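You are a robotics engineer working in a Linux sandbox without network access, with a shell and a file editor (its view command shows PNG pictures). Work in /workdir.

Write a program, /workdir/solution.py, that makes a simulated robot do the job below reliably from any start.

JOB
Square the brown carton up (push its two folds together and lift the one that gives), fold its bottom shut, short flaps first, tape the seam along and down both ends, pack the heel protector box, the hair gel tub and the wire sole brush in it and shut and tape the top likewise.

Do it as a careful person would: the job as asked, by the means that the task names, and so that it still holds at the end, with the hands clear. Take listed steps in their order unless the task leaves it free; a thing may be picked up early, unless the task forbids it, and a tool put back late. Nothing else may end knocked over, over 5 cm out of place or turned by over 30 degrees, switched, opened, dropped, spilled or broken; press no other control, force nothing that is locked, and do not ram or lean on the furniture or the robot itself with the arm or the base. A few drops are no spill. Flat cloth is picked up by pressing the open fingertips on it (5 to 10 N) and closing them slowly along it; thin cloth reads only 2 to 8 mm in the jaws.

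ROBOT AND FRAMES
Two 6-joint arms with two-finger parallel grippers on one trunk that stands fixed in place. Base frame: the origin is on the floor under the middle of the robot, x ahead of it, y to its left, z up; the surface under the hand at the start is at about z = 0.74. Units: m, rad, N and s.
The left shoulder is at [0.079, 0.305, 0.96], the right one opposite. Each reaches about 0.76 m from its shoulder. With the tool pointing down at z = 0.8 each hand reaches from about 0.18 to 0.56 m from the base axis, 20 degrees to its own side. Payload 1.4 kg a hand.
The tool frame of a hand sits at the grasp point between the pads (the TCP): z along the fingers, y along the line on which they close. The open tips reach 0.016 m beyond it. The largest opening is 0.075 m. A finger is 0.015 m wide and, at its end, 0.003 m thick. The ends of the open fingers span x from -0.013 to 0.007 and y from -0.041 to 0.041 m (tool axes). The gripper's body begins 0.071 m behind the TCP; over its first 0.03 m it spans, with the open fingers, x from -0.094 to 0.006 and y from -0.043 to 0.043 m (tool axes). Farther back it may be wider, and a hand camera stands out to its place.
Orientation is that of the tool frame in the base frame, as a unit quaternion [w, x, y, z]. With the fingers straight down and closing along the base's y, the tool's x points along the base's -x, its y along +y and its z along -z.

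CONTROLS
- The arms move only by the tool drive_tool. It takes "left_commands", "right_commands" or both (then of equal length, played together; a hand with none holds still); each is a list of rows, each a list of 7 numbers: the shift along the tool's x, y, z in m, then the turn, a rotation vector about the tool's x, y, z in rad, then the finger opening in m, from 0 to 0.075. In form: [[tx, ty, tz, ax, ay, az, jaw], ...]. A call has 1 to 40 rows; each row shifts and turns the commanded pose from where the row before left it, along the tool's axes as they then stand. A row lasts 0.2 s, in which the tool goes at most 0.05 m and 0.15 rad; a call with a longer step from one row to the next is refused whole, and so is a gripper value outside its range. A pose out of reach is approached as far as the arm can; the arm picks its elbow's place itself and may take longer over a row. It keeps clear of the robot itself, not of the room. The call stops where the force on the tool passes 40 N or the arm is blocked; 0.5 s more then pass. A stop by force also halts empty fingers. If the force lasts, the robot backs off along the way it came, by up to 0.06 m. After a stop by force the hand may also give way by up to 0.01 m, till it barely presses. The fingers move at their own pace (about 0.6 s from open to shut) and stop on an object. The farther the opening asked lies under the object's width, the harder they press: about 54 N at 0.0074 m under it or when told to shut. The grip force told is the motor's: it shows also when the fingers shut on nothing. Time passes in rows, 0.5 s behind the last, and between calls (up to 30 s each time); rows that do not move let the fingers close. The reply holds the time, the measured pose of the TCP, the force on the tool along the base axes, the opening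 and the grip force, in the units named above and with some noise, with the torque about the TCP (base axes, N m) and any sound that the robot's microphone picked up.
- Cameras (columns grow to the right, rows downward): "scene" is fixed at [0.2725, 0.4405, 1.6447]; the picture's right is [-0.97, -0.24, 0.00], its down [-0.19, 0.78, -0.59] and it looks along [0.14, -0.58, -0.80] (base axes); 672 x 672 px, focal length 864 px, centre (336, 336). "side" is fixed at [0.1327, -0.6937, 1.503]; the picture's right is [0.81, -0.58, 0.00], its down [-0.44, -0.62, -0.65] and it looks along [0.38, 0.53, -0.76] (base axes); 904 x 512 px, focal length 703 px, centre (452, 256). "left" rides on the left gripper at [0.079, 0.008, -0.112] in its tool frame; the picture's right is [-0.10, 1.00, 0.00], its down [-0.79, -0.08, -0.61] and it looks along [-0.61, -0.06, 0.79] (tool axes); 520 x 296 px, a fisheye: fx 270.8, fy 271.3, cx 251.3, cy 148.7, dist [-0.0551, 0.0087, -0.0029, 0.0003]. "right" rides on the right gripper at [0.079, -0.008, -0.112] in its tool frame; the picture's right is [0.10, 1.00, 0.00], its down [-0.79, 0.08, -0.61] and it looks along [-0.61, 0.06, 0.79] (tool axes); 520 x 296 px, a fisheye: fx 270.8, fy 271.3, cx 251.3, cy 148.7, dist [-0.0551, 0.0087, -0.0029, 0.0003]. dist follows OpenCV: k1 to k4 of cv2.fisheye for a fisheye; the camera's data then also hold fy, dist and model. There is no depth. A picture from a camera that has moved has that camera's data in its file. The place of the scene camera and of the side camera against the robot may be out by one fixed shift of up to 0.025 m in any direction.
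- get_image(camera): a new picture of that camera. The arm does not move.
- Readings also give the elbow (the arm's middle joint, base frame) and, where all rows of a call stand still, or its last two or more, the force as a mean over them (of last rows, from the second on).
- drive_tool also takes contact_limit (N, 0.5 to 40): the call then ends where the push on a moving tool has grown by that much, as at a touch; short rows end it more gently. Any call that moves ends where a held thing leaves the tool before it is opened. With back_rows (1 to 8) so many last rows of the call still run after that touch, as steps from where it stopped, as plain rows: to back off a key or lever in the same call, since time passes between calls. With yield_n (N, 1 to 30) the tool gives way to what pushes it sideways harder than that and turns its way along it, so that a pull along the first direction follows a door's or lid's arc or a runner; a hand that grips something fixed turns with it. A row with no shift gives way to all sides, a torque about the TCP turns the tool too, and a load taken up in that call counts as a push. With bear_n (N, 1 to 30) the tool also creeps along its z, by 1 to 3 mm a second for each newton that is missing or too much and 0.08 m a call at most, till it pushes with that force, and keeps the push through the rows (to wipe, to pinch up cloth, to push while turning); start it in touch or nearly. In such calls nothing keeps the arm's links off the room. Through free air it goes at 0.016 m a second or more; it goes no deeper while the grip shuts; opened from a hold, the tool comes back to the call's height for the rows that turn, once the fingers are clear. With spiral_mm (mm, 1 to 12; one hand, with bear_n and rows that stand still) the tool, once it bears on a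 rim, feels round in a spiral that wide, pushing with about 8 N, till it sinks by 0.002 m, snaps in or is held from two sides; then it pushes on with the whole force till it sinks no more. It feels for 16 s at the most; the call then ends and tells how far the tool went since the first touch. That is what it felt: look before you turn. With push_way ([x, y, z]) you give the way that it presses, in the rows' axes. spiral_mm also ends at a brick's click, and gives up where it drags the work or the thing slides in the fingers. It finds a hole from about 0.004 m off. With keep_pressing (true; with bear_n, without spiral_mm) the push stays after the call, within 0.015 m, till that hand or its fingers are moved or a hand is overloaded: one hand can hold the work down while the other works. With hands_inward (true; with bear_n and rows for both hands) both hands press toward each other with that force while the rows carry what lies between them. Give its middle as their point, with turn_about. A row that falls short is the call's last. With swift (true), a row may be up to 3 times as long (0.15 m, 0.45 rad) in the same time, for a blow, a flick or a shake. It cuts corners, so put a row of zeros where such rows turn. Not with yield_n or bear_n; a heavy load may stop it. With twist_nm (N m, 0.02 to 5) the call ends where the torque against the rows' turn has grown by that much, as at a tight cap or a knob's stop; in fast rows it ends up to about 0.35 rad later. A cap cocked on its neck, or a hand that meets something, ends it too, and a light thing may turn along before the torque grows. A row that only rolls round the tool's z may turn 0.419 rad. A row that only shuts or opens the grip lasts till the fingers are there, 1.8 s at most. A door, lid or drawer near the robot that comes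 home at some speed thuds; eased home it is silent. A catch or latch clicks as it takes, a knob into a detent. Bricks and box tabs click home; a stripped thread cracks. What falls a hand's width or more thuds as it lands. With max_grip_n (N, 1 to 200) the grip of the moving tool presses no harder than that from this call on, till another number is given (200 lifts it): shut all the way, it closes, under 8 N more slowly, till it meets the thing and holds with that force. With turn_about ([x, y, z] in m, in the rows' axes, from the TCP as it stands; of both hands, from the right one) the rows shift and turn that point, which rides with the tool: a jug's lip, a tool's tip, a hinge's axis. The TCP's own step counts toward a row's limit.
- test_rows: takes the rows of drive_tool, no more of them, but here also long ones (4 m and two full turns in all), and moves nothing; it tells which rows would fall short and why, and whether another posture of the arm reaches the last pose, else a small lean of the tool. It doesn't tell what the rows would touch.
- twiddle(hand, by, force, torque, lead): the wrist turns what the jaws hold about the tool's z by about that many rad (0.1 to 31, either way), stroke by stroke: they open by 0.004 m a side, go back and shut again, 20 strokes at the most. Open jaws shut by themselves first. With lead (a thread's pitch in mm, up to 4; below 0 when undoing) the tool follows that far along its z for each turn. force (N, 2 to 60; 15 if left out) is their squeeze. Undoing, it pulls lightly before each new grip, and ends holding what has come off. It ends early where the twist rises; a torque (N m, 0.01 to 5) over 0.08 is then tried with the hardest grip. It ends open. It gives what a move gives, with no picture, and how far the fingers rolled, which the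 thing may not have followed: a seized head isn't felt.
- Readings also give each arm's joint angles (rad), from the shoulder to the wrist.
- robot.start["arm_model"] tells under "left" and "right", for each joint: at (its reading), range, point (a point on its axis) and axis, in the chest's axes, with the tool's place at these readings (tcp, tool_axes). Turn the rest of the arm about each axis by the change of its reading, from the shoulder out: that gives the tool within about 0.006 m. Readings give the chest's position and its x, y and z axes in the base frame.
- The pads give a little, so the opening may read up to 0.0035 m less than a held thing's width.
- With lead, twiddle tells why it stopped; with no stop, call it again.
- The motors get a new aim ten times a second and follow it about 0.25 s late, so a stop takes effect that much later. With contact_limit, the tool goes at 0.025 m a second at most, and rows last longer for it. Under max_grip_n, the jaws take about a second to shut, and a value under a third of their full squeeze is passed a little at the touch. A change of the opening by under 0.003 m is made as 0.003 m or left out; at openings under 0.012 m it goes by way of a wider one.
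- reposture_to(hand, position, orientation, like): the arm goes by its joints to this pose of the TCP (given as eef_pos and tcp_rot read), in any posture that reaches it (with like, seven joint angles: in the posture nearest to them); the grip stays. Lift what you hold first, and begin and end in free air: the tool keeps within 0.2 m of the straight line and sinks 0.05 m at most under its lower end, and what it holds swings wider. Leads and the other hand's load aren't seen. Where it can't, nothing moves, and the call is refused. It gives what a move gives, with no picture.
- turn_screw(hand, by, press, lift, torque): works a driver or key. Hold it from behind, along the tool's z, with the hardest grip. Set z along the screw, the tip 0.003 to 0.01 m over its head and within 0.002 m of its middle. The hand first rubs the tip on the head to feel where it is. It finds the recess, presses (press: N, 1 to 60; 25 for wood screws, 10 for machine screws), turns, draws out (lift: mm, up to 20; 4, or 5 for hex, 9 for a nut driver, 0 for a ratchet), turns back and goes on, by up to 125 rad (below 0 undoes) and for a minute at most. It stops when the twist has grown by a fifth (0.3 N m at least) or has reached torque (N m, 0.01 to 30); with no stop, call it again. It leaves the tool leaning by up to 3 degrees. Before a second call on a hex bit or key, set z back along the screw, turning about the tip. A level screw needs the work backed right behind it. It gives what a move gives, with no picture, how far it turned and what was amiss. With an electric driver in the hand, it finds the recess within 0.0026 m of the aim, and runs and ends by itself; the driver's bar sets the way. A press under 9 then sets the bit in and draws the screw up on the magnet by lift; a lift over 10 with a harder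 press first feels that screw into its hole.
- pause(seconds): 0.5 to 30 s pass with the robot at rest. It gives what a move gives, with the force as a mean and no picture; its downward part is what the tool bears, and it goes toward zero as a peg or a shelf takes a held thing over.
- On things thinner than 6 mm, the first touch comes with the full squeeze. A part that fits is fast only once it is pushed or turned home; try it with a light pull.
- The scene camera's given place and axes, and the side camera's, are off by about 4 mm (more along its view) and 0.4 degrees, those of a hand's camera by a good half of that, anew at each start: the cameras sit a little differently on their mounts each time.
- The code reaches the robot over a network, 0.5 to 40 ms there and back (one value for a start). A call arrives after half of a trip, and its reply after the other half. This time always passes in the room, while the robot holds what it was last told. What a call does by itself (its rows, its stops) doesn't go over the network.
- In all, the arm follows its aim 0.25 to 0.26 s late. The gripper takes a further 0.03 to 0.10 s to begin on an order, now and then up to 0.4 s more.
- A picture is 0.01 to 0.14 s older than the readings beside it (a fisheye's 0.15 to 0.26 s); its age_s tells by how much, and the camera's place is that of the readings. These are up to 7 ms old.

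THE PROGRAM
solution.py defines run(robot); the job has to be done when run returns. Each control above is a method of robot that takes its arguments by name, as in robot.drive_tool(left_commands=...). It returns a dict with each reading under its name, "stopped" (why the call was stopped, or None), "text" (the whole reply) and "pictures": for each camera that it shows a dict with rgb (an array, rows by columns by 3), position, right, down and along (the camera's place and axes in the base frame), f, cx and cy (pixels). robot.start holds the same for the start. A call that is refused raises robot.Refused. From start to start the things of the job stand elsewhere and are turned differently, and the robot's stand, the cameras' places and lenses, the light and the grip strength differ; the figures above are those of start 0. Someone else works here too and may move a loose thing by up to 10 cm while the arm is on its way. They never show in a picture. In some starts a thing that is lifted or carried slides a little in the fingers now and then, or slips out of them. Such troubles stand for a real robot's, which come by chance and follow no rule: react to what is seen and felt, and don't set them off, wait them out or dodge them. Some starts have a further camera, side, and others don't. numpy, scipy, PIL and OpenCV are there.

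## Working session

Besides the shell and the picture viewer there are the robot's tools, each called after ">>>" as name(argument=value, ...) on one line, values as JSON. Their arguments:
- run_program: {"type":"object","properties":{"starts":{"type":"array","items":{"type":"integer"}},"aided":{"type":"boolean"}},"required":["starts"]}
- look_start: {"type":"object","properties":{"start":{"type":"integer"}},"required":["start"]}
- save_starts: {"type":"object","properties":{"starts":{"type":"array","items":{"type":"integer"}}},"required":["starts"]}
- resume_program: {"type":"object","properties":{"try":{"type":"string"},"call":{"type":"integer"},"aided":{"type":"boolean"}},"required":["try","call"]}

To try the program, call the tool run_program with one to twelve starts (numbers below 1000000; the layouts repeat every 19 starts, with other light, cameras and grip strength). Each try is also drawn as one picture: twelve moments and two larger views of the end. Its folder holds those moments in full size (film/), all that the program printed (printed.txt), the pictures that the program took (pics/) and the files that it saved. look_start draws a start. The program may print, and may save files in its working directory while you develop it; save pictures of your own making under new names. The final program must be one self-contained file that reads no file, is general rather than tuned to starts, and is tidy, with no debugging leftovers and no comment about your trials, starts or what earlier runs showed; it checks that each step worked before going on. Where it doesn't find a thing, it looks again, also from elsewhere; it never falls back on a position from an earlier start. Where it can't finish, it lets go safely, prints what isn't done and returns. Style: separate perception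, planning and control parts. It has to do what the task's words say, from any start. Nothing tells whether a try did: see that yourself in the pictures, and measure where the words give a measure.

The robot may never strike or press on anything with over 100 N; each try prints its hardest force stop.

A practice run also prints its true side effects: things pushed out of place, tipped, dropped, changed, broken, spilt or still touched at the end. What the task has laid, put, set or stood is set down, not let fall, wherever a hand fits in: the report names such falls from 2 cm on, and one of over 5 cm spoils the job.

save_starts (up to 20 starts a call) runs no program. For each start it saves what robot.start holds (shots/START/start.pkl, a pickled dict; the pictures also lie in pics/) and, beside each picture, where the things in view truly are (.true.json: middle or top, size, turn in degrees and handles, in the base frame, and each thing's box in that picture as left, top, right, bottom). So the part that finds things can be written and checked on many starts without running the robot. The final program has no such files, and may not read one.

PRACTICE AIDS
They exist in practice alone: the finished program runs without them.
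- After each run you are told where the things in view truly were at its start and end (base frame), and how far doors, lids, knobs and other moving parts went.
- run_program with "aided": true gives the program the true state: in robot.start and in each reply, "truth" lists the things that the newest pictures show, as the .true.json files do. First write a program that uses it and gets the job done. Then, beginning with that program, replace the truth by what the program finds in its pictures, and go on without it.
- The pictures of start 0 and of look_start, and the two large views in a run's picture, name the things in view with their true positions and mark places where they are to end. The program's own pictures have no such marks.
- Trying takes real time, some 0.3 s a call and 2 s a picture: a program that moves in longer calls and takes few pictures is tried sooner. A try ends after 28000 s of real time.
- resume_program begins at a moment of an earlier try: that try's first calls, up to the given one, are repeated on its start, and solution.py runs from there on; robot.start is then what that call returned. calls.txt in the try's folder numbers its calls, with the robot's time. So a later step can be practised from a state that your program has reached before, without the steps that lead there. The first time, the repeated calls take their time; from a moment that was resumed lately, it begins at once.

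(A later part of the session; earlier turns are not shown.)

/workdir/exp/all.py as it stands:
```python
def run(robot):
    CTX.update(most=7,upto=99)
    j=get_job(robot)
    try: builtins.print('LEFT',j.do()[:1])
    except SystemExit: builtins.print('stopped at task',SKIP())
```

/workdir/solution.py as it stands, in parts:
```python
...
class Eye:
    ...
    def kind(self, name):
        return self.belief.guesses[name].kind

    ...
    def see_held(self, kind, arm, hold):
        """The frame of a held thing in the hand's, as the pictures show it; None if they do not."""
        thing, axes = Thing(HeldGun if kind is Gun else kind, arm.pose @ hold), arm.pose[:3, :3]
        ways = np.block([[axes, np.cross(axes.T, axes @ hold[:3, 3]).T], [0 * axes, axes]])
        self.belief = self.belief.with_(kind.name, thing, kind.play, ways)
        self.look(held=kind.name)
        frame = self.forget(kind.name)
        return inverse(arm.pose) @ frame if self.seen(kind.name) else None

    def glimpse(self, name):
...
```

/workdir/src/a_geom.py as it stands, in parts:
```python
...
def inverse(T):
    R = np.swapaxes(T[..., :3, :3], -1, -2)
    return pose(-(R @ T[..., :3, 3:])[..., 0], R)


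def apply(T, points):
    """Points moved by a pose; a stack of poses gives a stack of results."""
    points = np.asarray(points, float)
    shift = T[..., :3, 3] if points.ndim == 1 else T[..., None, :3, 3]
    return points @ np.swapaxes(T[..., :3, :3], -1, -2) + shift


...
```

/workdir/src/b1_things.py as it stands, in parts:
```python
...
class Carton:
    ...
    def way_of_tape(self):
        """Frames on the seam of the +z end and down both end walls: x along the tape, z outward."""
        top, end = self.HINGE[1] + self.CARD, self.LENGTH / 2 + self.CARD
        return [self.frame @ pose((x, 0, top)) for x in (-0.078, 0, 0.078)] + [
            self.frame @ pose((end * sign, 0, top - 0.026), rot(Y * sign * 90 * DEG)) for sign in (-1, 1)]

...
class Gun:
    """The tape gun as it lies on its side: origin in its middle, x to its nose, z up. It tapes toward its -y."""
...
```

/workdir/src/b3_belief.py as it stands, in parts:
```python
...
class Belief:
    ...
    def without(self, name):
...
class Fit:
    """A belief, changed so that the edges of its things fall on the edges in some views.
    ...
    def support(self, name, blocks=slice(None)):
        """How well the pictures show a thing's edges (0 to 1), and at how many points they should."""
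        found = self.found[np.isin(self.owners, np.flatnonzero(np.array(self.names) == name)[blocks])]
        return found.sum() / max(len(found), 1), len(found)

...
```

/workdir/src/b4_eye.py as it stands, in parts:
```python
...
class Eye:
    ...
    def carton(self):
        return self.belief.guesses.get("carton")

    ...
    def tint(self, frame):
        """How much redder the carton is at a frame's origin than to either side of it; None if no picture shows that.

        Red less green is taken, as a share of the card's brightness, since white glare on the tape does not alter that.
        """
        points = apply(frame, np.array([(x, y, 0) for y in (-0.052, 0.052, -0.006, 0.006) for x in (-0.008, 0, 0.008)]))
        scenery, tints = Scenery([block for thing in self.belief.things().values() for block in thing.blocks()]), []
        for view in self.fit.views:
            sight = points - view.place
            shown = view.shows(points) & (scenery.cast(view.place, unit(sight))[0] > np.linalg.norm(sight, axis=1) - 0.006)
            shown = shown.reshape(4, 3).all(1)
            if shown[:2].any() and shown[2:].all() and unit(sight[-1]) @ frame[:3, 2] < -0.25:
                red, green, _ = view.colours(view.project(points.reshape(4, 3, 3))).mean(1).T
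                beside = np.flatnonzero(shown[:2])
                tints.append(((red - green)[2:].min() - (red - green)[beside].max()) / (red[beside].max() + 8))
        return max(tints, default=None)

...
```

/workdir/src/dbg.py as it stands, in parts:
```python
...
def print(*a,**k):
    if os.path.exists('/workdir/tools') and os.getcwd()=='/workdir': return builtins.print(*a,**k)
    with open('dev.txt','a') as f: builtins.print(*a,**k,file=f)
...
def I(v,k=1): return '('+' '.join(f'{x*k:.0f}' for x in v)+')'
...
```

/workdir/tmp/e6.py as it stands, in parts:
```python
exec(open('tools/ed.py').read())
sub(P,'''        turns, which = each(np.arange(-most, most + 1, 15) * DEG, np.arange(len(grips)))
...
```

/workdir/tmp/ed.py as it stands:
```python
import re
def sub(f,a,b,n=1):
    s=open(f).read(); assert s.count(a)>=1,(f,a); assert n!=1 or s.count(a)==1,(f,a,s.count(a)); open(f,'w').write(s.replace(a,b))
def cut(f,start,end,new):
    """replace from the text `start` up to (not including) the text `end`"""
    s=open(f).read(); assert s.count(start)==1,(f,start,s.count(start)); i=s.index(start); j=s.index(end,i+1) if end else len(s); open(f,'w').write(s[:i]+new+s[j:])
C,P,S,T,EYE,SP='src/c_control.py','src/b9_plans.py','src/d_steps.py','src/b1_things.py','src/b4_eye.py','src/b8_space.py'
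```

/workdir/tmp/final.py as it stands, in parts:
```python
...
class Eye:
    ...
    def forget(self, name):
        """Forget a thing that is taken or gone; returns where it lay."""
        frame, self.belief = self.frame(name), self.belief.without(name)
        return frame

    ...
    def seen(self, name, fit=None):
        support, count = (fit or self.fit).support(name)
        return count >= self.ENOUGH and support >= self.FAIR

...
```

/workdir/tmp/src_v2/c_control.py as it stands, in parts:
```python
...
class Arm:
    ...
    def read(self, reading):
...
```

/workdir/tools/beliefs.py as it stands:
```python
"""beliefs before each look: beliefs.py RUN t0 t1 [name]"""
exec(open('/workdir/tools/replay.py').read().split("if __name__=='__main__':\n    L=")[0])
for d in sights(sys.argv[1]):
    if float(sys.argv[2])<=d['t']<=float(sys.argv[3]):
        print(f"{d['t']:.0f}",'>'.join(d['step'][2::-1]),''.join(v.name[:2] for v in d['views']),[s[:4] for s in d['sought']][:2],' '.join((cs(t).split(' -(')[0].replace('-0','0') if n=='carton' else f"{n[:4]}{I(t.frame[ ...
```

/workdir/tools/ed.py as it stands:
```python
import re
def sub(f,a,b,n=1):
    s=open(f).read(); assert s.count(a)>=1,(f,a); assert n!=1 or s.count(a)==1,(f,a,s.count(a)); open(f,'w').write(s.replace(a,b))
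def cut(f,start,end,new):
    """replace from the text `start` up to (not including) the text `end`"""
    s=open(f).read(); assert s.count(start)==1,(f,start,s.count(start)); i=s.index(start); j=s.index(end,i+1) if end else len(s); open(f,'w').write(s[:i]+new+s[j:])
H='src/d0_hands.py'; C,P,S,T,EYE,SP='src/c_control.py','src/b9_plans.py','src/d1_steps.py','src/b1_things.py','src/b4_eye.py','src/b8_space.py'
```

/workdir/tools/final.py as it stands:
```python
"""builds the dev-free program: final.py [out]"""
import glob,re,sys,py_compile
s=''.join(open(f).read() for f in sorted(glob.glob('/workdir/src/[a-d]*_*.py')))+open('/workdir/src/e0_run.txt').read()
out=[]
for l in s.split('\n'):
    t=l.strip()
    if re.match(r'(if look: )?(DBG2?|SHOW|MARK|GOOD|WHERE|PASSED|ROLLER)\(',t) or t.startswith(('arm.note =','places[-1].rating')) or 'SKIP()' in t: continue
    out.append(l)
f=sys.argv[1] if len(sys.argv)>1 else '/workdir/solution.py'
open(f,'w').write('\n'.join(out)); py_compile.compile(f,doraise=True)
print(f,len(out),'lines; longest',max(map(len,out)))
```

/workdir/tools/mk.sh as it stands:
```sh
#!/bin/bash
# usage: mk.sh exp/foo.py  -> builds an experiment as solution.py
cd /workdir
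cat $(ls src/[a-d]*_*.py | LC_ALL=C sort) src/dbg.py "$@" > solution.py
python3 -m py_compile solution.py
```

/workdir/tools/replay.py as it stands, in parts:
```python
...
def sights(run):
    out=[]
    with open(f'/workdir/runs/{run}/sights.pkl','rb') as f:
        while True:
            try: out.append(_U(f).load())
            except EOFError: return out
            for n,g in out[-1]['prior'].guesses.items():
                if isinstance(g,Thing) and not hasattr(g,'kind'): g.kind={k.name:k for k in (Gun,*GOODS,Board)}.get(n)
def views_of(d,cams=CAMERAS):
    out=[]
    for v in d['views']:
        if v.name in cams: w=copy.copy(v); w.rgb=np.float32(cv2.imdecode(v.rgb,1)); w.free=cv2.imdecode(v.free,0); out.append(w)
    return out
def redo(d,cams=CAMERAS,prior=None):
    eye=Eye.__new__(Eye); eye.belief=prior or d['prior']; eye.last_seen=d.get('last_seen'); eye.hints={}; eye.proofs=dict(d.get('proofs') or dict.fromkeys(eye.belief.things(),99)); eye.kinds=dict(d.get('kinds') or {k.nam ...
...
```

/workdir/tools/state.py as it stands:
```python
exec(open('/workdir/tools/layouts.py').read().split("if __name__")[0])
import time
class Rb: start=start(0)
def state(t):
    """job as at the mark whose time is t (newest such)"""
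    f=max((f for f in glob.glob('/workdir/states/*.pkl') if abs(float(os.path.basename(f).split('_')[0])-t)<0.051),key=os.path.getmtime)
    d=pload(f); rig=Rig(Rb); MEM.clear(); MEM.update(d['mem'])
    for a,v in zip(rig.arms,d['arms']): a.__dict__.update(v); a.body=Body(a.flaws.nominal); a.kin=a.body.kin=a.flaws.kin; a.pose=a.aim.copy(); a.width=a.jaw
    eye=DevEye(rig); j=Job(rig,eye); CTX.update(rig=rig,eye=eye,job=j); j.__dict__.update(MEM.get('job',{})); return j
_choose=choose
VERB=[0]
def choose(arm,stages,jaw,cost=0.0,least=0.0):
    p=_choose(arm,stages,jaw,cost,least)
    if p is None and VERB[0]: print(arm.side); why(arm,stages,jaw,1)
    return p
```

View /workdir/tmp/a1.png

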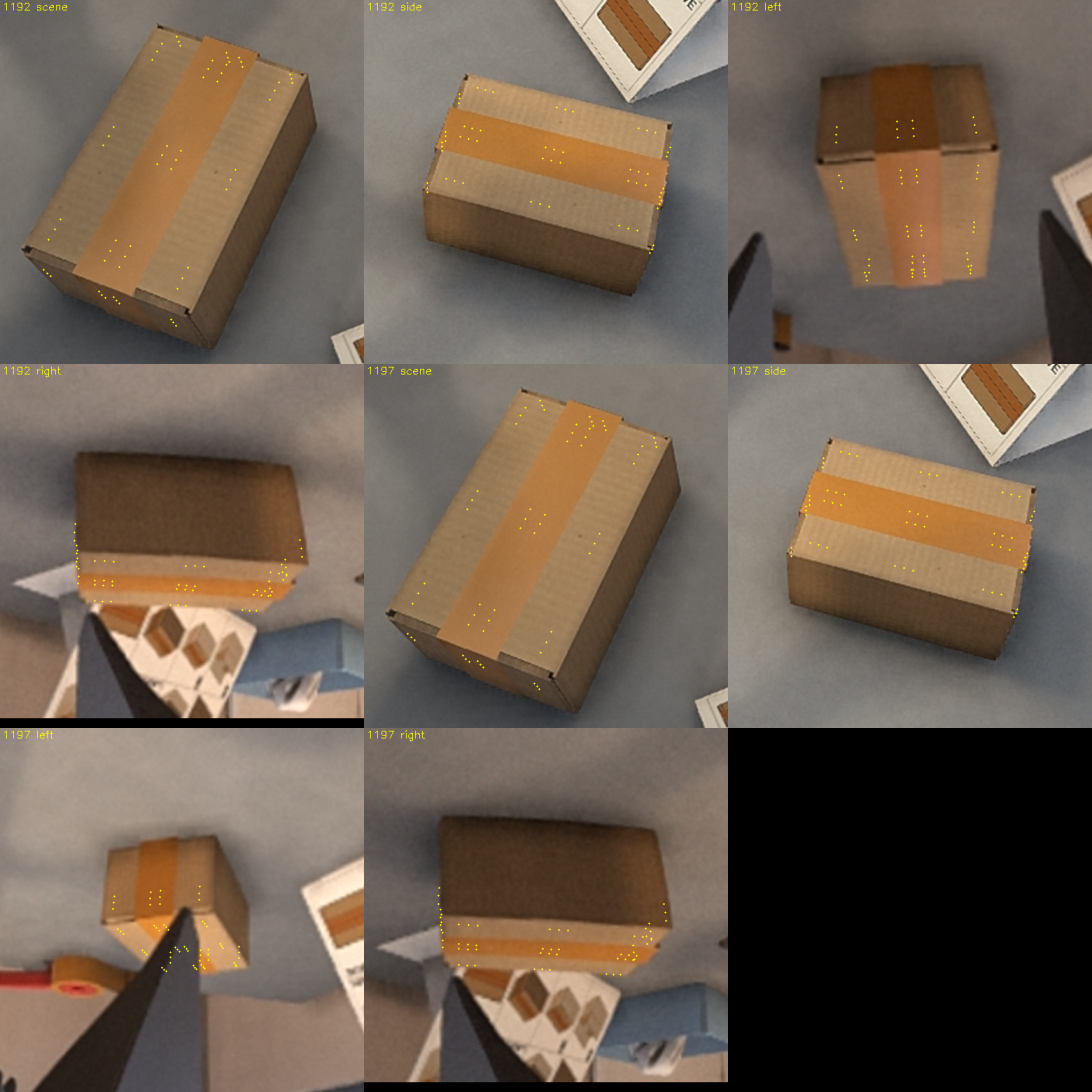

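```bash
cd /workdir; cat > tmp/e7.py <<'E'
exec(open('tools/ed.py').read())
sub(EYE,'''                tints.append(((red - green)[2:].min() - (red - green)[beside].max()) / (red[beside].max() + 8))
''','''                tints += [((red - green)[2:] / (bright + 8)).min() - ((red - green) / (own + 8))[beside].max()
                          for bright, own in ((red[beside].max(),) * 2, (red[2:], red))]
''')
sub(EYE,'''        Red less green is taken, as a share of the card's brightness, since white glare on the tape does not alter that.
''','''        Red less green is taken: as a share of the card's brightness, which white glare on the tape does not alter, and as a
        share of each spot's own, which shade does not.
''')
E
python3 tmp/e7.py; cat > tmp/t3.py <<'E'
exec(open('/workdir/tools/replay.py').read().split("if __name__=='__main__':\n    L=")[0])
for r,ts in (('119_start128',(470,475,1186,1192,1197,1338)),('119_start118',(780,784,2100))):
  S=sights(r)
  for t in ts:
    d=min(S,key=lambda d:abs(d['t']-t)); eye=redo(d); print(r,d['t'],[x and round(float(x),2) for x in (eye.tint(f) for f in eye.carton.way_of_tape())],flush=True)
E
python3 tmp/t3.py 2>&1 | grep -v camera & cat tmp/held.py; python3 tools/beliefs.py 119_start128 340 400 cart | cut -c1-100; wait
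```

```text
exec(open('/workdir/tools/replay.py').read().split("if __name__=='__main__':\n    L=")[0])
S=sights(sys.argv[1]); ims=[]
for d in S:
    if d['held']!='gun' or (sys.argv[2:] and min(abs(d['t']-float(t)) for t in sys.argv[2:])>2): continue
    eye=redo(d); p=d['prior']; b=eye.belief
    ch=inverse(p.guesses['gun'].frame)@b.guesses['gun'].frame
    rel=inverse(b.guesses['carton'].frame)@b.guesses['gun'].frame
    rel0=inverse(p.guesses['carton'].frame)@p.guesses['gun'].frame
    print(round(d['t']),'gun change',I(ch[:3,3],1000),I(rotvec(ch[:3,:3])/DEG),'roller on carton',I(apply(rel0,Gun.ROLLER),1000),'>',I(apply(rel,Gun.ROLLER),1000),'axis',I(rel0[:3,2],100),I(rel[:3,2],100),'flaws',np.round(p.guesses['right'].numbers[3:6]/DEG,1),np.round(b.guesses['right'].numbers[3:6]/DEG,1),np.round(p.spread('right')[3:6]/DEG,1),np.round(eye.fit.support('gun'),2))
    if sys.argv[2:]: ims+=show(eye.fit,2,only='gun')
if ims: tile(ims,width=1600)
345 tape>take>reach scsiri [] c(431 -204 854) yaw-53 z(0 0 100) sk0 +(84 37 85 29)
348 shut>tape>take scsiri [] c(431 -204 854) yaw-53 z(1 -1 100) sk-1 +(78 37 85 29)
358 tape>clamp>reach scsile [] c(431 -204 854) yaw-53 z(1 -1 100) sk0 +(78 37 85 29)
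370 tape>clamp>glance scsileri [] c(431 -204 854) yaw-53 z(0 -1 100) sk0 +(90 90 90 90)
380 tape>bear>see_held scsileri [] c(430 -202 854) yaw-53 z(-1 0 100) sk0 +(96 89 89 88)
119_start128 466.8 [0.19, 0.15, 0.16, None, None]
119_start128 473.5 [0.14, 0.15, 0.17, 0.12, None]
119_start128 1186.4 [0.15, 0.15, 0.13, None, None]
119_start128 1192.2 [0.14, 0.15, 0.2, 0.1, None]
119_start128 1197.3 [0.16, 0.16, 0.15, None, None]
119_start128 1338.2 [0.14, 0.15, 0.21, 0.1, None]
119_start118 779.9 [0.17, 0.17, 0.17, -0.0, None]
119_start118 784.1 [None, 0.17, 0.16, None, None]
119_start118 2105.5 [0.17, 0.17, 0.19, None, None]
```

```bash
cd /workdir; python3 tmp/held.py 119_start128 380 | tail -2; cp tmp/a.png tmp/a1.png; cat > tmp/t4.py <<'E'
exec(open('/workdir/tools/replay.py').read().split("if __name__=='__main__':\n    L=")[0])
for r in sys.argv[1:]:
  for d in sights(r):
    if d['held']!='gun': continue
    out=[]
    for k in (1,2.5):
        p=d['prior'].without(None); s=p.spans['gun']; p.covariance[np.ix_(s,s)]*=k*k
        f=Fit(p,views_of(d),(24,10,5) if k==1 else (48,24,10,5)); b=f.belief
        rel=inverse(b.guesses['carton'].frame)@b.guesses['gun'].frame; rel0=inverse(p.guesses['carton'].frame)@p.guesses['gun'].frame
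        out.append((I(apply(rel,Gun.ROLLER)-apply(rel0,Gun.ROLLER),1000),np.round(f.support('gun'),2).tolist(),round(f.score)))
    print(r,round(d['t']),*out,flush=True)
E
python3 tmp/t4.py 119_start128 119_start117 119_start119 119_start120 119_start121 & python3 tmp/t4.py 119_start123 119_start124 119_start125 119_start126 119_start127; wait; grep -A3 "^held None" runs/119_*/dev.txt | cut -c1-70
```

```text
380 gun change (-2 -0 0) (0 1 -2) roller on carton (146 -1 -1) > (141 1 2) axis (-0 -100 1) (-0 -100 -1) flaws [-7.4 -0.1  1. ] [-7.4 -0.2  1. ] [0.3 0.1 0.3] [  0.35 304.  ]
119_start128 380 ('(-4 1 3)', [0.36, 302.0], 359) ('(-4 2 3)', [0.36, 301.0], 382)
119_start123 342 ('(-0 2 -1)', [0.45, 538.0], 562) ('(-1 2 -0)', [0.46, 537.0], 558)
119_start128 562 ('(-4 3 3)', [0.4, 386.0], 301) ('(-4 3 3)', [0.4, 384.0], 305)
119_start123 883 ('(-0 1 2)', [0.5, 509.0], 412) ('(-0 1 3)', [0.49, 507.0], 412)
119_start128 1104 ('(-5 2 3)', [0.41, 301.0], 338) ('(-6 2 3)', [0.4, 300.0], 342)
119_start124 319 ('(3 4 3)', [0.52, 381.0], 530) ('(3 4 4)', [0.52, 379.0], 495)
119_start128 1247 ('(-5 3 5)', [0.46, 365.0], 262) ('(-6 3 6)', [0.45, 365.0], 259)
119_start124 868 ('(3 3 1)', [0.54, 386.0], 381) ('(4 3 1)', [0.53, 383.0], 369)
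119_start128 1392 ('(-5 5 2)', [0.45, 373.0], 264) ('(-5 5 2)', [0.45, 370.0], 265)
119_start125 362 ('(-2 4 4)', [0.51, 457.0], 462) ('(-2 4 3)', [0.51, 458.0], 469)
119_start117 359 ('(5 2 1)', [0.38, 358.0], 264) ('(5 3 1)', [0.38, 358.0], 271)
119_start125 910 ('(-0 2 2)', [0.53, 433.0], 337) ('(-0 2 2)', [0.53, 433.0], 341)
119_start117 856 ('(3 2 -0)', [0.45, 361.0], 236) ('(3 2 -0)', [0.45, 359.0], 236)
119_start119 317 ('(-0 4 3)', [0.56, 377.0], 276) ('(-0 4 3)', [0.56, 385.0], 285)
119_start126 455 ('(1 3 3)', [0.54, 437.0], 430) ('(1 2 3)', [0.54, 434.0], 433)
119_start119 838 ('(1 3 0)', [0.56, 380.0], 214) ('(1 3 0)', [0.57, 356.0], 207)
119_start126 977 ('(2 3 3)', [0.55, 416.0], 343) ('(1 3 3)', [0.54, 415.0], 340)
119_start120 420 ('(2 5 3)', [0.41, 410.0], 339) ('(2 6 3)', [0.42, 411.0], 341)
119_start127 343 ('(4 3 2)', [0.52, 443.0], 379) ('(3 2 3)', [0.52, 440.0], 363)
119_start120 980 ('(2 4 3)', [0.48, 380.0], 278) ('(2 4 3)', [0.47, 381.0], 280)
119_start121 336 ('(1 4 2)', [0.48, 397.0], 470) ('(1 4 2)', [0.48, 400.0], 471)
119_start121 882 ('(-1 4 -2)', [0.5, 379.0], 359) ('(-1 4 -1)', [0.5, 386.0], 362)
runs/119_start118/dev.txt:held None
runs/119_start118/dev.txt-felt (1 -1 -0)
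runs/119_start118/dev.txt-felt (-0 -0 10)
runs/119_start118/dev.txt-felt (0 0 -2)
--
runs/119_start120/dev.txt:held None
runs/119_start120/dev.txt-release (37 41 -1) (-4 -0 -2)
runs/119_start120/dev.txt-   good ?
runs/119_start120/dev.txt-<t810.2 c719> Done: packing the wire sole br
--
runs/119_start126/dev.txt:held None
runs/119_start126/dev.txt-release (36 44 -24) (-5 -2 -3)
runs/119_start126/dev.txt-   good ?
runs/119_start126/dev.txt-<t810.5 c718> Done: packing the wire sole br
--
runs/119_start128/dev.txt:held None
runs/119_start128/dev.txt-felt (-1 2 -0)
runs/119_start128/dev.txt-  <snap>felt (-0 -0 10)
runs/119_start128/dev.txt-felt (0 0 -5)
```

View /workdir/tmp/a1.png

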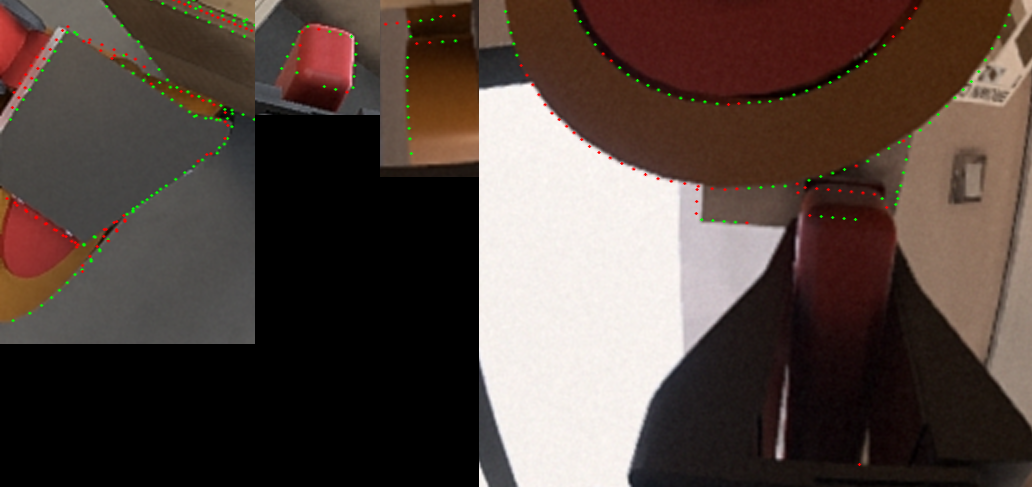

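```bash
cd /workdir; cat > tmp/e8.py <<'E'
exec(open('tools/ed.py').read())
sub(EYE,'''        frame = self.forget(kind.name)
        return inverse(arm.pose) @ frame if self.seen(kind.name) else None
''','''        frame, (support, count) = self.forget(kind.name), self.fit.support(kind.name)
        return inverse(arm.pose) @ frame if count >= self.ENOUGH and support >= (0.28 if kind is Gun else self.FAIR) else None
''')
E
python3 tmp/e8.py; python3 tools/final.py; cp solution.py tmp/final_v3.py; tools/mk.sh exp/all.py
```

```text
/workdir/solution.py 3109 lines; longest 153
```

>>> run_program(starts=[129,130,131,132,133,134,135,136,137,138,139,140])

```text
start 129: the program ran to its end; ended at 1042 s after 936 calls; force stops 0; side effects: none; picture: runs/125_start129/film.png
truly, at the start (base frame, m): brown carton middle [0.442, -0.12, 0.742], turned -86.0 degrees; heel protector box middle [0.568, 0.175, 0.764], turned 72.0 degrees; brown carton inside top [0.4, -0.123, 0.808], turned -86.0 degrees; hair gel tub middle [0.475, 0.141, 0.766], turned 69.0 degrees; wire sole brush middle [0.415, 0.207, 0.761], turned 66.0 degrees; brown carton left bottom flap middle [0.363, -0.09, 0.748], turned to 0.0 degrees (shut 90.0, open 0.0); brown carton front bottom flap middle [0.361, -0.125, 0.742], turned to 0.0 degrees (shut 90.0, open 0.0); brown carton back bottom flap middle [0.369, -0.255, 0.75], turned to 0.0 degrees (shut 90.0, open 0.0); brown carton left wall middle [0.44, -0.085, 0.748], turned to 2.0 degrees (shut 90.0, open 0.0); brown carton right bottom flap middle [0.375, -0.29, 0.744], turned to -0.0 degrees (shut 90.0, open 0.0); brown carton back wall middle [0.45, -0.25, 0.75], turned to 178.0 degrees (shut 90.0, open 0.0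); brown carton right wall middle [0.453, -0.285, 0.744], turned to 2.0 degrees (shut 90.0, open 0.0); brown carton left top flap middle [0.517, -0.08, 0.748], turned to 0.0 degrees (shut 90.0, open 0.0); brown carton front top flap middle [0.523, -0.115, 0.742], turned to 0.0 degrees (shut 90.0, open 0.0); brown carton back top flap middle [0.531, -0.244, 0.75], turned to 0.0 degrees (shut 90.0, open 0.0); brown carton right top flap middle [0.53, -0.28, 0.744], turned to -0.0 degrees (shut 90.0, open 0.0)
truly, at the end (base frame, m): brown carton middle [0.529, -0.17, 0.79], turned -52.0 degrees; red tape gun middle [0.478, -0.499, 0.769], turned 6.0 degrees; goods board middle [0.492, 0.178, 0.744], turned 69.0 degrees; brown carton back wall middle [0.424, -0.253, 0.79], turned to 90.3 degrees (shut 90.0, open 0.0); brown carton back top flap middle [0.45, -0.232, 0.838], turned to 90.2 degrees (shut 90.0, open 0.0); brown carton right top flap middle [0.519, -0.266, 0.834], turned to 89.9 degrees (shut 90.0, open 0.0); brown carton right wall middle [0.539, -0.292, 0.79], turned to 89.7 degrees (shut 90.0, open 0.0); brown carton front top flap middle [0.503, -0.191, 0.838], turned to 90.3 degrees (shut 90.0, open 0.0); brown carton left top flap middle [0.434, -0.157, 0.834], turned to 89.9 degrees (shut 90.0, open 0.0)
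truly, parts that move: brown carton left bottom flap turns from 90 (shut) to 0 (open) degrees: 0 at the start, -23.7 to 159.5 on the way, 89.6 at the end; brown carton front bottom flap turns from 90 (shut) to 0 (open) degrees: 0 at the start, -0.1 to 90.3 on the way, 89.8 at the end; brown carton back bottom flap turns from 90 (shut) to 0 (open) degrees: 0 at the start, -21.8 to 90.4 on the way, 90 at the end; brown carton left wall turns from 90 (shut) to 0 (open) degrees: 2 at the start, 2 to 135 on the way, 89.7 at the end; brown carton right bottom flap turns from 90 (shut) to 0 (open) degrees: -0 at the start, -2.9 to 99.3 on the way, 89.6 at the end; brown carton back wall turns from 90 (shut) to 0 (open) degrees: 178 at the start, 45 to 178 on the way, 90.3 at the end; brown carton right wall turns from 90 (shut) to 0 (open) degrees: 2 at the start, 2 to 135 on the way, 89.7 at the end; brown carton left top flap turns from 90 (shut) to 0 (open) degrees: 0 at the start, -24.3 to 160 on the way, 89.9 at the end
LEFT []

start 130: the program ran to its end; ended at 506 s after 421 calls; force stops 1, the hardest at 40 N; side effects: none; picture: runs/125_start130/film.png
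truly, at the start (base frame, m): brown carton middle [0.494, -0.196, 0.742], turned -78.0 degrees; heel protector box middle [0.425, 0.193, 0.764], turned -80.0 degrees; brown carton inside top [0.452, -0.204, 0.808], turned -78.0 degrees; hair gel tub middle [0.492, 0.267, 0.766], turned -83.0 degrees; wire sole brush middle [0.575, 0.237, 0.761], turned -86.0 degrees; brown carton left bottom flap middle [0.411, -0.177, 0.748], turned to 0.0 degrees (shut 90.0, open 0.0); brown carton front bottom flap middle [0.414, -0.212, 0.742], turned to 0.0 degrees (shut 90.0, open 0.0); brown carton left wall middle [0.486, -0.161, 0.748], turned to 2.0 degrees (shut 90.0, open 0.0); brown carton back bottom flap middle [0.44, -0.339, 0.75], turned to 0.0 degrees (shut 90.0, open 0.0); brown carton left top flap middle [0.562, -0.146, 0.748], turned to 0.0 degrees (shut 90.0, open 0.0); brown carton front top flap middle [0.573, -0.179, 0.742], turned to 0.0 degrees (shut 90.0, open 0.0); brown carton back wall middle [0.52, -0.323, 0.75], turned to 178.0 degrees (shut 90.0, open 0.0); brown carton right bottom flap middle [0.451, -0.373, 0.744], turned to -0.0 degrees (shut 90.0, open 0.0); brown carton right wall middle [0.527, -0.358, 0.744], turned to 2.0 degrees (shut 90.0, open 0.0); goods board middle [0.494, 0.227, 0.744], turned -83.0 degrees; brown carton back top flap middle [0.599, -0.307, 0.75], turned to 0.0 degrees (shut 90.0, open 0.0)
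truly, at the end (base frame, m): brown carton middle [0.4, -0.242, 0.854], turned -61.0 degrees; heel protector box middle [0.425, 0.193, 0.764], turned -80.0 degrees; brown carton inside top [0.459, -0.21, 0.896], turned -61.0 degrees; hair gel tub middle [0.492, 0.267, 0.766], turned -83.0 degrees; wire sole brush middle [0.575, 0.237, 0.761], turned -86.0 degrees; brown carton front bottom flap middle [0.423, -0.229, 0.922], turned to 52.5 degrees (shut 90.0, open 0.0); brown carton left bottom flap middle [0.426, -0.15, 0.9], turned to 86.8 degrees (shut 90.0, open 0.0); brown carton back bottom flap middle [0.495, -0.19, 0.923], turned to 51.2 degrees (shut 90.0, open 0.0); brown carton right bottom flap middle [0.492, -0.27, 0.9], turned to 86.6 degrees (shut 90.0, open 0.0); brown carton left wall middle [0.41, -0.121, 0.854], turned to 89.8 degrees (shut 90.0, open 0.0); brown carton front top flap middle [0.401, -0.242, 0.773], turned to 0.4 degrees (shut 90.0, open 0.0); brown carton right wall middle [0.508, -0.299, 0.854], turned to 89.8 degrees (shut 90.0, open 0.0); brown carton back wall middle [0.517, -0.178, 0.854], turned to 90.2 degrees (shut 90.0, open 0.0); goods board middle [0.494, 0.227, 0.744], turned -83.0 degrees; brown carton left top flap middle [0.41, -0.121, 0.777], turned to 0.0 degrees (shut 90.0, open 0.0); brown carton right top flap middle [0.508, -0.299, 0.777], turned to -0.2 degrees (shut 90.0, open 0.0)
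truly, parts that move: brown carton left bottom flap turns from 90 (shut) to 0 (open) degrees: 0 at the start, -23.5 to 159.6 on the way, 86.8 at the end; brown carton front bottom flap turns from 90 (shut) to 0 (open) degrees: 0 at the start, -0.4 to 90.3 on the way, 52.5 at the end; brown carton left wall turns from 90 (shut) to 0 (open) degrees: 2 at the start, 2 to 135 on the way, 89.8 at the end; brown carton back bottom flap turns from 90 (shut) to 0 (open) degrees: 0 at the start, -20.1 to 90.3 on the way, 51.2 at the end; brown carton left top flap turns from 90 (shut) to 0 (open) degrees: 0 at the start, 0 to 0 on the way, 0 at the end; brown carton front top flap turns from 90 (shut) to 0 (open) degrees: 0 at the start, -2.2 to 3.4 on the way, 0.4 at the end; brown carton back wall turns from 90 (shut) to 0 (open) degrees: 178 at the start, 45 to 178 on the way, 90.2 at the end; brown carton right bottom flap turns from 90 (shut) to 0 (open) degrees: -0 at the start, -2.3 to 100.1 on the way, 86.6 at the end
stopped at task 3

start 131: the program ran to its end; ended at 1114 s after 985 calls; force stops 1, the hardest at 40 N; side effects: none; picture: runs/125_start131/film.png
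truly, at the start (base frame, m): heel protector box middle [0.236, 0.214, 0.764], turned -86.0 degrees; brown carton inside top [0.376, -0.123, 0.808], turned -111.0 degrees; hair gel tub middle [0.309, 0.281, 0.766], turned -89.0 degrees; wire sole brush middle [0.389, 0.243, 0.761], turned -92.0 degrees; brown carton left bottom flap middle [0.356, -0.077, 0.748], turned to 0.0 degrees (shut 90.0, open 0.0); brown carton front bottom flap middle [0.339, -0.108, 0.742], turned to 0.0 degrees (shut 90.0, open 0.0); goods board middle [0.307, 0.241, 0.744], turned -89.0 degrees; brown carton back bottom flap middle [0.293, -0.23, 0.75], turned to 0.0 degrees (shut 90.0, open 0.0); brown carton left wall middle [0.428, -0.105, 0.748], turned to 2.0 degrees (shut 90.0, open 0.0); brown carton right bottom flap middle [0.284, -0.264, 0.744], turned to -0.0 degrees (shut 90.0, open 0.0); brown carton back wall middle [0.369, -0.259, 0.75], turned to 178.0 degrees (shut 90.0, open 0.0); brown carton right wall middle [0.356, -0.292, 0.744], turned to 2.0 degrees (shut 90.0, open 0.0); brown carton left top flap middle [0.5, -0.133, 0.748], turned to 0.0 degrees (shut 90.0, open 0.0); brown carton front top flap middle [0.491, -0.167, 0.742], turned to 0.0 degrees (shut 90.0, open 0.0); brown carton back top flap middle [0.444, -0.288, 0.75], turned to 0.0 degrees (shut 90.0, open 0.0); brown carton right top flap middle [0.428, -0.32, 0.744], turned to -0.0 degrees (shut 90.0, open 0.0)
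truly, at the end (base frame, m): brown carton middle [0.525, -0.177, 0.79], turned -57.0 degrees; red tape gun middle [0.376, -0.526, 0.769], turned -6.0 degrees; goods board middle [0.307, 0.241, 0.744], turned -89.0 degrees; brown carton back wall middle [0.415, -0.253, 0.79], turned to 91.5 degrees (shut 90.0, open 0.0); brown carton back top flap middle [0.443, -0.235, 0.838], turned to 90.1 degrees (shut 90.0, open 0.0); brown carton right top flap middle [0.507, -0.273, 0.834], turned to 89.7 degrees (shut 90.0, open 0.0); brown carton right wall middle [0.526, -0.3, 0.79], turned to 88.5 degrees (shut 90.0, open 0.0); brown carton back bottom flap middle [0.443, -0.235, 0.742], turned to 90.0 degrees (shut 90.0, open 0.0); brown carton front top flap middle [0.497, -0.195, 0.838], turned to 90.1 degrees (shut 90.0, open 0.0); brown carton left top flap middle [0.433, -0.157, 0.834], turned to 89.8 degrees (shut 90.0, open 0.0)
truly, parts that move: brown carton left bottom flap turns from 90 (shut) to 0 (open) degrees: 0 at the start, -23 to 159.6 on the way, 89.6 at the end; brown carton front bottom flap turns from 90 (shut) to 0 (open) degrees: 0 at the start, -0.4 to 90.4 on the way, 89.9 at the end; brown carton back bottom flap turns from 90 (shut) to 0 (open) degrees: 0 at the start, -19.2 to 90.3 on the way, 90 at the end; brown carton left wall turns from 90 (shut) to 0 (open) degrees: 2 at the start, 2 to 135 on the way, 88.5 at the end; brown carton right bottom flap turns from 90 (shut) to 0 (open) degrees: -0 at the start, -3 to 101.9 on the way, 89.6 at the end; brown carton back wall turns from 90 (shut) to 0 (open) degrees: 178 at the start, 45 to 178 on the way, 91.5 at the end; brown carton right wall turns from 90 (shut) to 0 (open) degrees: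 2 at the start, 2 to 135 on the way, 88.5 at the end; brown carton left top flap turns from 90 (shut) to 0 (open) degrees: 0 at the start, -24 to 160.3 on the way, 89.8 at the end
LEFT []

start 132: the program ran to its end; ended at 1003 s after 906 calls; force stops 0; side effects: none; picture: runs/125_start132/film.png
truly, at the start (base frame, m): brown carton middle [0.323, -0.25, 0.742], turned -86.0 degrees; heel protector box middle [0.449, 0.093, 0.764], turned 87.0 degrees; brown carton inside top [0.281, -0.253, 0.808], turned -86.0 degrees; hair gel tub middle [0.368, 0.036, 0.766], turned 84.0 degrees; wire sole brush middle [0.293, 0.084, 0.761], turned 81.0 degrees; goods board middle [0.375, 0.075, 0.744], turned 84.0 degrees; brown carton left bottom flap middle [0.243, -0.221, 0.748], turned to 0.0 degrees (shut 90.0, open 0.0); brown carton front bottom flap middle [0.242, -0.256, 0.742], turned to 0.0 degrees (shut 90.0, open 0.0); brown carton left wall middle [0.32, -0.215, 0.748], turned to 2.0 degrees (shut 90.0, open 0.0); brown carton back bottom flap middle [0.251, -0.386, 0.75], turned to 0.0 degrees (shut 90.0, open 0.0); brown carton back wall middle [0.332, -0.38, 0.75], turned to 178.0 degrees (shut 90.0, open 0.0); brown carton left top flap middle [0.398, -0.21, 0.748], turned to 0.0 degrees (shut 90.0, open 0.0); brown carton front top flap middle [0.404, -0.244, 0.742], turned to 0.0 degrees (shut 90.0, open 0.0); brown carton right bottom flap middle [0.258, -0.42, 0.744], turned to -0.0 degrees (shut 90.0, open 0.0); brown carton right wall middle [0.335, -0.415, 0.744], turned to 2.0 degrees (shut 90.0, open 0.0); brown carton back top flap middle [0.413, -0.374, 0.75], turned to 0.0 degrees (shut 90.0, open 0.0)
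truly, at the end (base frame, m): brown carton middle [0.523, -0.168, 0.79], turned -54.0 degrees; red tape gun middle [0.423, -0.554, 0.769], turned -22.0 degrees; goods board middle [0.382, 0.075, 0.744], turned 85.0 degrees; brown carton back wall middle [0.415, -0.247, 0.79], turned to 90.2 degrees (shut 90.0, open 0.0); brown carton back top flap middle [0.442, -0.228, 0.838], turned to 90.2 degrees (shut 90.0, open 0.0); brown carton right top flap middle [0.51, -0.263, 0.834], turned to 90.0 degrees (shut 90.0, open 0.0); brown carton right wall middle [0.529, -0.29, 0.79], turned to 89.8 degrees (shut 90.0, open 0.0); brown carton front top flap middle [0.497, -0.188, 0.838], turned to 90.3 degrees (shut 90.0, open 0.0)
truly, parts that move: brown carton left bottom flap turns from 90 (shut) to 0 (open) degrees: 0 at the start, -22.9 to 161.2 on the way, 89.6 at the end; brown carton front bottom flap turns from 90 (shut) to 0 (open) degrees: 0 at the start, -0.6 to 90.4 on the way, 89.9 at the end; brown carton left wall turns from 90 (shut) to 0 (open) degrees: 2 at the start, 2 to 135 on the way, 89.8 at the end; brown carton back bottom flap turns from 90 (shut) to 0 (open) degrees: 0 at the start, -22 to 90.4 on the way, 90 at the end; brown carton back wall turns from 90 (shut) to 0 (open) degrees: 178 at the start, 45 to 178 on the way, 90.2 at the end; brown carton left top flap turns from 90 (shut) to 0 (open) degrees: 0 at the start, -24.3 to 162 on the way, 91.7 at the end; brown carton front top flap turns from 90 (shut) to 0 (open) degrees: 0 at the start, -15.6 to 90.4 on the way, 90.3 at the end; brown carton right bottom flap turns from 90 (shut) to 0 (open) degrees: -0 at the start, -2.9 to 100.2 on the way, 89.6 at the end
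LEFT []

start 133: the program ran to its end; ended at 949 s after 865 calls; force stops 0; side effects: none; picture: runs/125_start133/film.png
truly, at the start (base frame, m): brown carton middle [0.43, -0.27, 0.742], turned -58.0 degrees; heel protector box middle [0.326, 0.103, 0.764], turned -165.0 degrees; brown carton inside top [0.394, -0.292, 0.808], turned -58.0 degrees; hair gel tub middle [0.406, 0.044, 0.766], turned -168.0 degrees; wire sole brush middle [0.383, -0.042, 0.761], turned -171.0 degrees; brown carton left bottom flap middle [0.346, -0.28, 0.748], turned to 0.0 degrees (shut 90.0, open 0.0); brown carton front bottom flap middle [0.361, -0.312, 0.742], turned to 0.0 degrees (shut 90.0, open 0.0); brown carton left wall middle [0.412, -0.24, 0.748], turned to 2.0 degrees (shut 90.0, open 0.0); brown carton back bottom flap middle [0.429, -0.423, 0.75], turned to 0.0 degrees (shut 90.0, open 0.0); brown carton left top flap middle [0.478, -0.199, 0.748], turned to 0.0 degrees (shut 90.0, open 0.0); brown carton back wall middle [0.498, -0.381, 0.75], turned to 178.0 degrees (shut 90.0, open 0.0); brown carton front top flap middle [0.499, -0.227, 0.742], turned to 0.0 degrees (shut 90.0, open 0.0); brown carton right bottom flap middle [0.45, -0.451, 0.744], turned to -0.0 degrees (shut 90.0, open 0.0); brown carton back top flap middle [0.567, -0.338, 0.75], turned to 0.0 degrees (shut 90.0, open 0.0); brown carton right top flap middle [0.582, -0.37, 0.744], turned to -0.0 degrees (shut 90.0, open 0.0); goods board middle [0.366, 0.038, 0.744], turned -168.0 degrees
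truly, at the end (base frame, m): brown carton middle [0.529, -0.184, 0.79], turned -55.0 degrees; red tape gun middle [0.465, -0.676, 0.769], turned 5.0 degrees; brown carton back wall middle [0.42, -0.262, 0.79], turned to 90.4 degrees (shut 90.0, open 0.0); brown carton back top flap middle [0.447, -0.243, 0.838], turned to 90.0 degrees (shut 90.0, open 0.0); brown carton right top flap middle [0.514, -0.279, 0.834], turned to 89.7 degrees (shut 90.0, open 0.0); goods board middle [0.366, 0.038, 0.744], turned -168.0 degrees; brown carton right wall middle [0.533, -0.306, 0.79], turned to 89.6 degrees (shut 90.0, open 0.0); brown carton back bottom flap middle [0.447, -0.243, 0.742], turned to 90.0 degrees (shut 90.0, open 0.0); brown carton front top flap middle [0.502, -0.203, 0.838], turned to 90.0 degrees (shut 90.0, open 0.0); brown carton left top flap middle [0.435, -0.167, 0.834], turned to 89.7 degrees (shut 90.0, open 0.0)
truly, parts that move: brown carton left bottom flap turns from 90 (shut) to 0 (open) degrees: 0 at the start, -23.1 to 160.6 on the way, 89.6 at the end; brown carton front bottom flap turns from 90 (shut) to 0 (open) degrees: 0 at the start, -1.3 to 90.4 on the way, 89.9 at the end; brown carton left wall turns from 90 (shut) to 0 (open) degrees: 2 at the start, 2 to 135 on the way, 89.6 at the end; brown carton back bottom flap turns from 90 (shut) to 0 (open) degrees: 0 at the start, -21.3 to 90.4 on the way, 90 at the end; brown carton left top flap turns from 90 (shut) to 0 (open) degrees: 0 at the start, -23.9 to 160.5 on the way, 89.7 at the end; brown carton back wall turns from 90 (shut) to 0 (open) degrees: 178 at the start, 45 to 178 on the way, 90.4 at the end; brown carton front top flap turns from 90 (shut) to 0 (open) degrees: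 0 at the start, -15 to 90.1 on the way, 90 at the end; brown carton right bottom flap turns from 90 (shut) to 0 (open) degrees: -0 at the start, -3.5 to 98.4 on the way, 89.6 at the end
LEFT []

start 134: the program ran to its end; ended at 1079 s after 908 calls; force stops 0; side effects: none; picture: runs/125_start134/film.png
truly, at the start (base frame, m): brown carton middle [0.39, -0.066, 0.742], turned -110.0 degrees; heel protector box middle [0.443, 0.249, 0.764], turned 46.0 degrees; brown carton inside top [0.351, -0.052, 0.808], turned -110.0 degrees; hair gel tub middle [0.344, 0.259, 0.766], turned 43.0 degrees; wire sole brush middle [0.319, 0.343, 0.761], turned 40.0 degrees; brown carton front bottom flap middle [0.314, -0.039, 0.742], turned to 0.0 degrees (shut 90.0, open 0.0); brown carton left bottom flap middle [0.329, -0.007, 0.748], turned to 0.0 degrees (shut 90.0, open 0.0); brown carton back bottom flap middle [0.27, -0.161, 0.75], turned to 0.0 degrees (shut 90.0, open 0.0); goods board middle [0.375, 0.284, 0.744], turned 43.0 degrees; brown carton left wall middle [0.402, -0.033, 0.748], turned to 2.0 degrees (shut 90.0, open 0.0); brown carton back wall middle [0.346, -0.189, 0.75], turned to 178.0 degrees (shut 90.0, open 0.0); brown carton right bottom flap middle [0.261, -0.195, 0.744], turned to -0.0 degrees (shut 90.0, open 0.0); brown carton right wall middle [0.334, -0.222, 0.744], turned to 2.0 degrees (shut 90.0, open 0.0); brown carton front top flap middle [0.467, -0.094, 0.742], turned to 0.0 degrees (shut 90.0, open 0.0); brown carton left top flap middle [0.475, -0.06, 0.748], turned to 0.0 degrees (shut 90.0, open 0.0); brown carton back top flap middle [0.423, -0.216, 0.75], turned to 0.0 degrees (shut 90.0, open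 0.0)
truly, at the end (base frame, m): brown carton middle [0.529, -0.172, 0.79], turned -54.0 degrees; red tape gun middle [0.39, -0.47, 0.769], turned 4.0 degrees; goods board middle [0.375, 0.284, 0.744], turned 43.0 degrees; brown carton back wall middle [0.42, -0.251, 0.79], turned to 90.3 degrees (shut 90.0, open 0.0); brown carton back top flap middle [0.447, -0.231, 0.838], turned to 90.2 degrees (shut 90.0, open 0.0); brown carton right top flap middle [0.514, -0.267, 0.834], turned to 89.8 degrees (shut 90.0, open 0.0); brown carton right wall middle [0.533, -0.294, 0.79], turned to 89.7 degrees (shut 90.0, open 0.0); brown carton front top flap middle [0.502, -0.192, 0.838], turned to 90.2 degrees (shut 90.0, open 0.0); brown carton left top flap middle [0.434, -0.156, 0.834], turned to 89.9 degrees (shut 90.0, open 0.0)
truly, parts that move: brown carton front bottom flap turns from 90 (shut) to 0 (open) degrees: 0 at the start, -0.2 to 90.3 on the way, 89.9 at the end; brown carton left bottom flap turns from 90 (shut) to 0 (open) degrees: 0 at the start, -23 to 158.4 on the way, 89.6 at the end; brown carton back bottom flap turns from 90 (shut) to 0 (open) degrees: 0 at the start, -19 to 90.4 on the way, 90 at the end; brown carton left wall turns from 90 (shut) to 0 (open) degrees: 2 at the start, 2 to 135 on the way, 89.7 at the end; brown carton back wall turns from 90 (shut) to 0 (open) degrees: 178 at the start, 45 to 178 on the way, 90.3 at the end; brown carton right bottom flap turns from 90 (shut) to 0 (open) degrees: -0 at the start, -3.2 to 100.2 on the way, 89.6 at the end; brown carton right wall turns from 90 (shut) to 0 (open) degrees: 2 at the start, 2 to 135 on the way, 89.7 at the end; brown carton front top flap turns from 90 (shut)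 to 0 (open) degrees: 0 at the start, -15.7 to 90.3 on the way, 90.2 at the end
LEFT []

start 135: the program ran to its end; ended at 1053 s after 931 calls; force stops 0; side effects: none; picture: runs/125_start135/film.png
truly, at the start (base frame, m): brown carton middle [0.501, -0.06, 0.742], turned -72.0 degrees; heel protector box middle [0.501, 0.189, 0.764], turned -93.0 degrees; brown carton inside top [0.461, -0.073, 0.808], turned -72.0 degrees; hair gel tub middle [0.582, 0.246, 0.766], turned -96.0 degrees; wire sole brush middle [0.656, 0.198, 0.761], turned -99.0 degrees; brown carton left bottom flap middle [0.417, -0.051, 0.748], turned to 0.0 degrees (shut 90.0, open 0.0); brown carton front bottom flap middle [0.424, -0.086, 0.742], turned to 0.0 degrees (shut 90.0, open 0.0); brown carton back bottom flap middle [0.464, -0.209, 0.75], turned to 0.0 degrees (shut 90.0, open 0.0); brown carton left wall middle [0.491, -0.027, 0.748], turned to 2.0 degrees (shut 90.0, open 0.0); brown carton right bottom flap middle [0.479, -0.241, 0.744], turned to -0.0 degrees (shut 90.0, open 0.0); brown carton back wall middle [0.542, -0.184, 0.75], turned to 178.0 degrees (shut 90.0, open 0.0); goods board middle [0.575, 0.207, 0.744], turned -96.0 degrees; brown carton right wall middle [0.553, -0.217, 0.744], turned to 2.0 degrees (shut 90.0, open 0.0); brown carton left top flap middle [0.564, -0.003, 0.748], turned to 0.0 degrees (shut 90.0, open 0.0); brown carton front top flap middle [0.579, -0.035, 0.742], turned to 0.0 degrees (shut 90.0, open 0.0); brown carton back top flap middle [0.619, -0.159, 0.75], turned to 0.0 degrees (shut 90.0, open 0.0)
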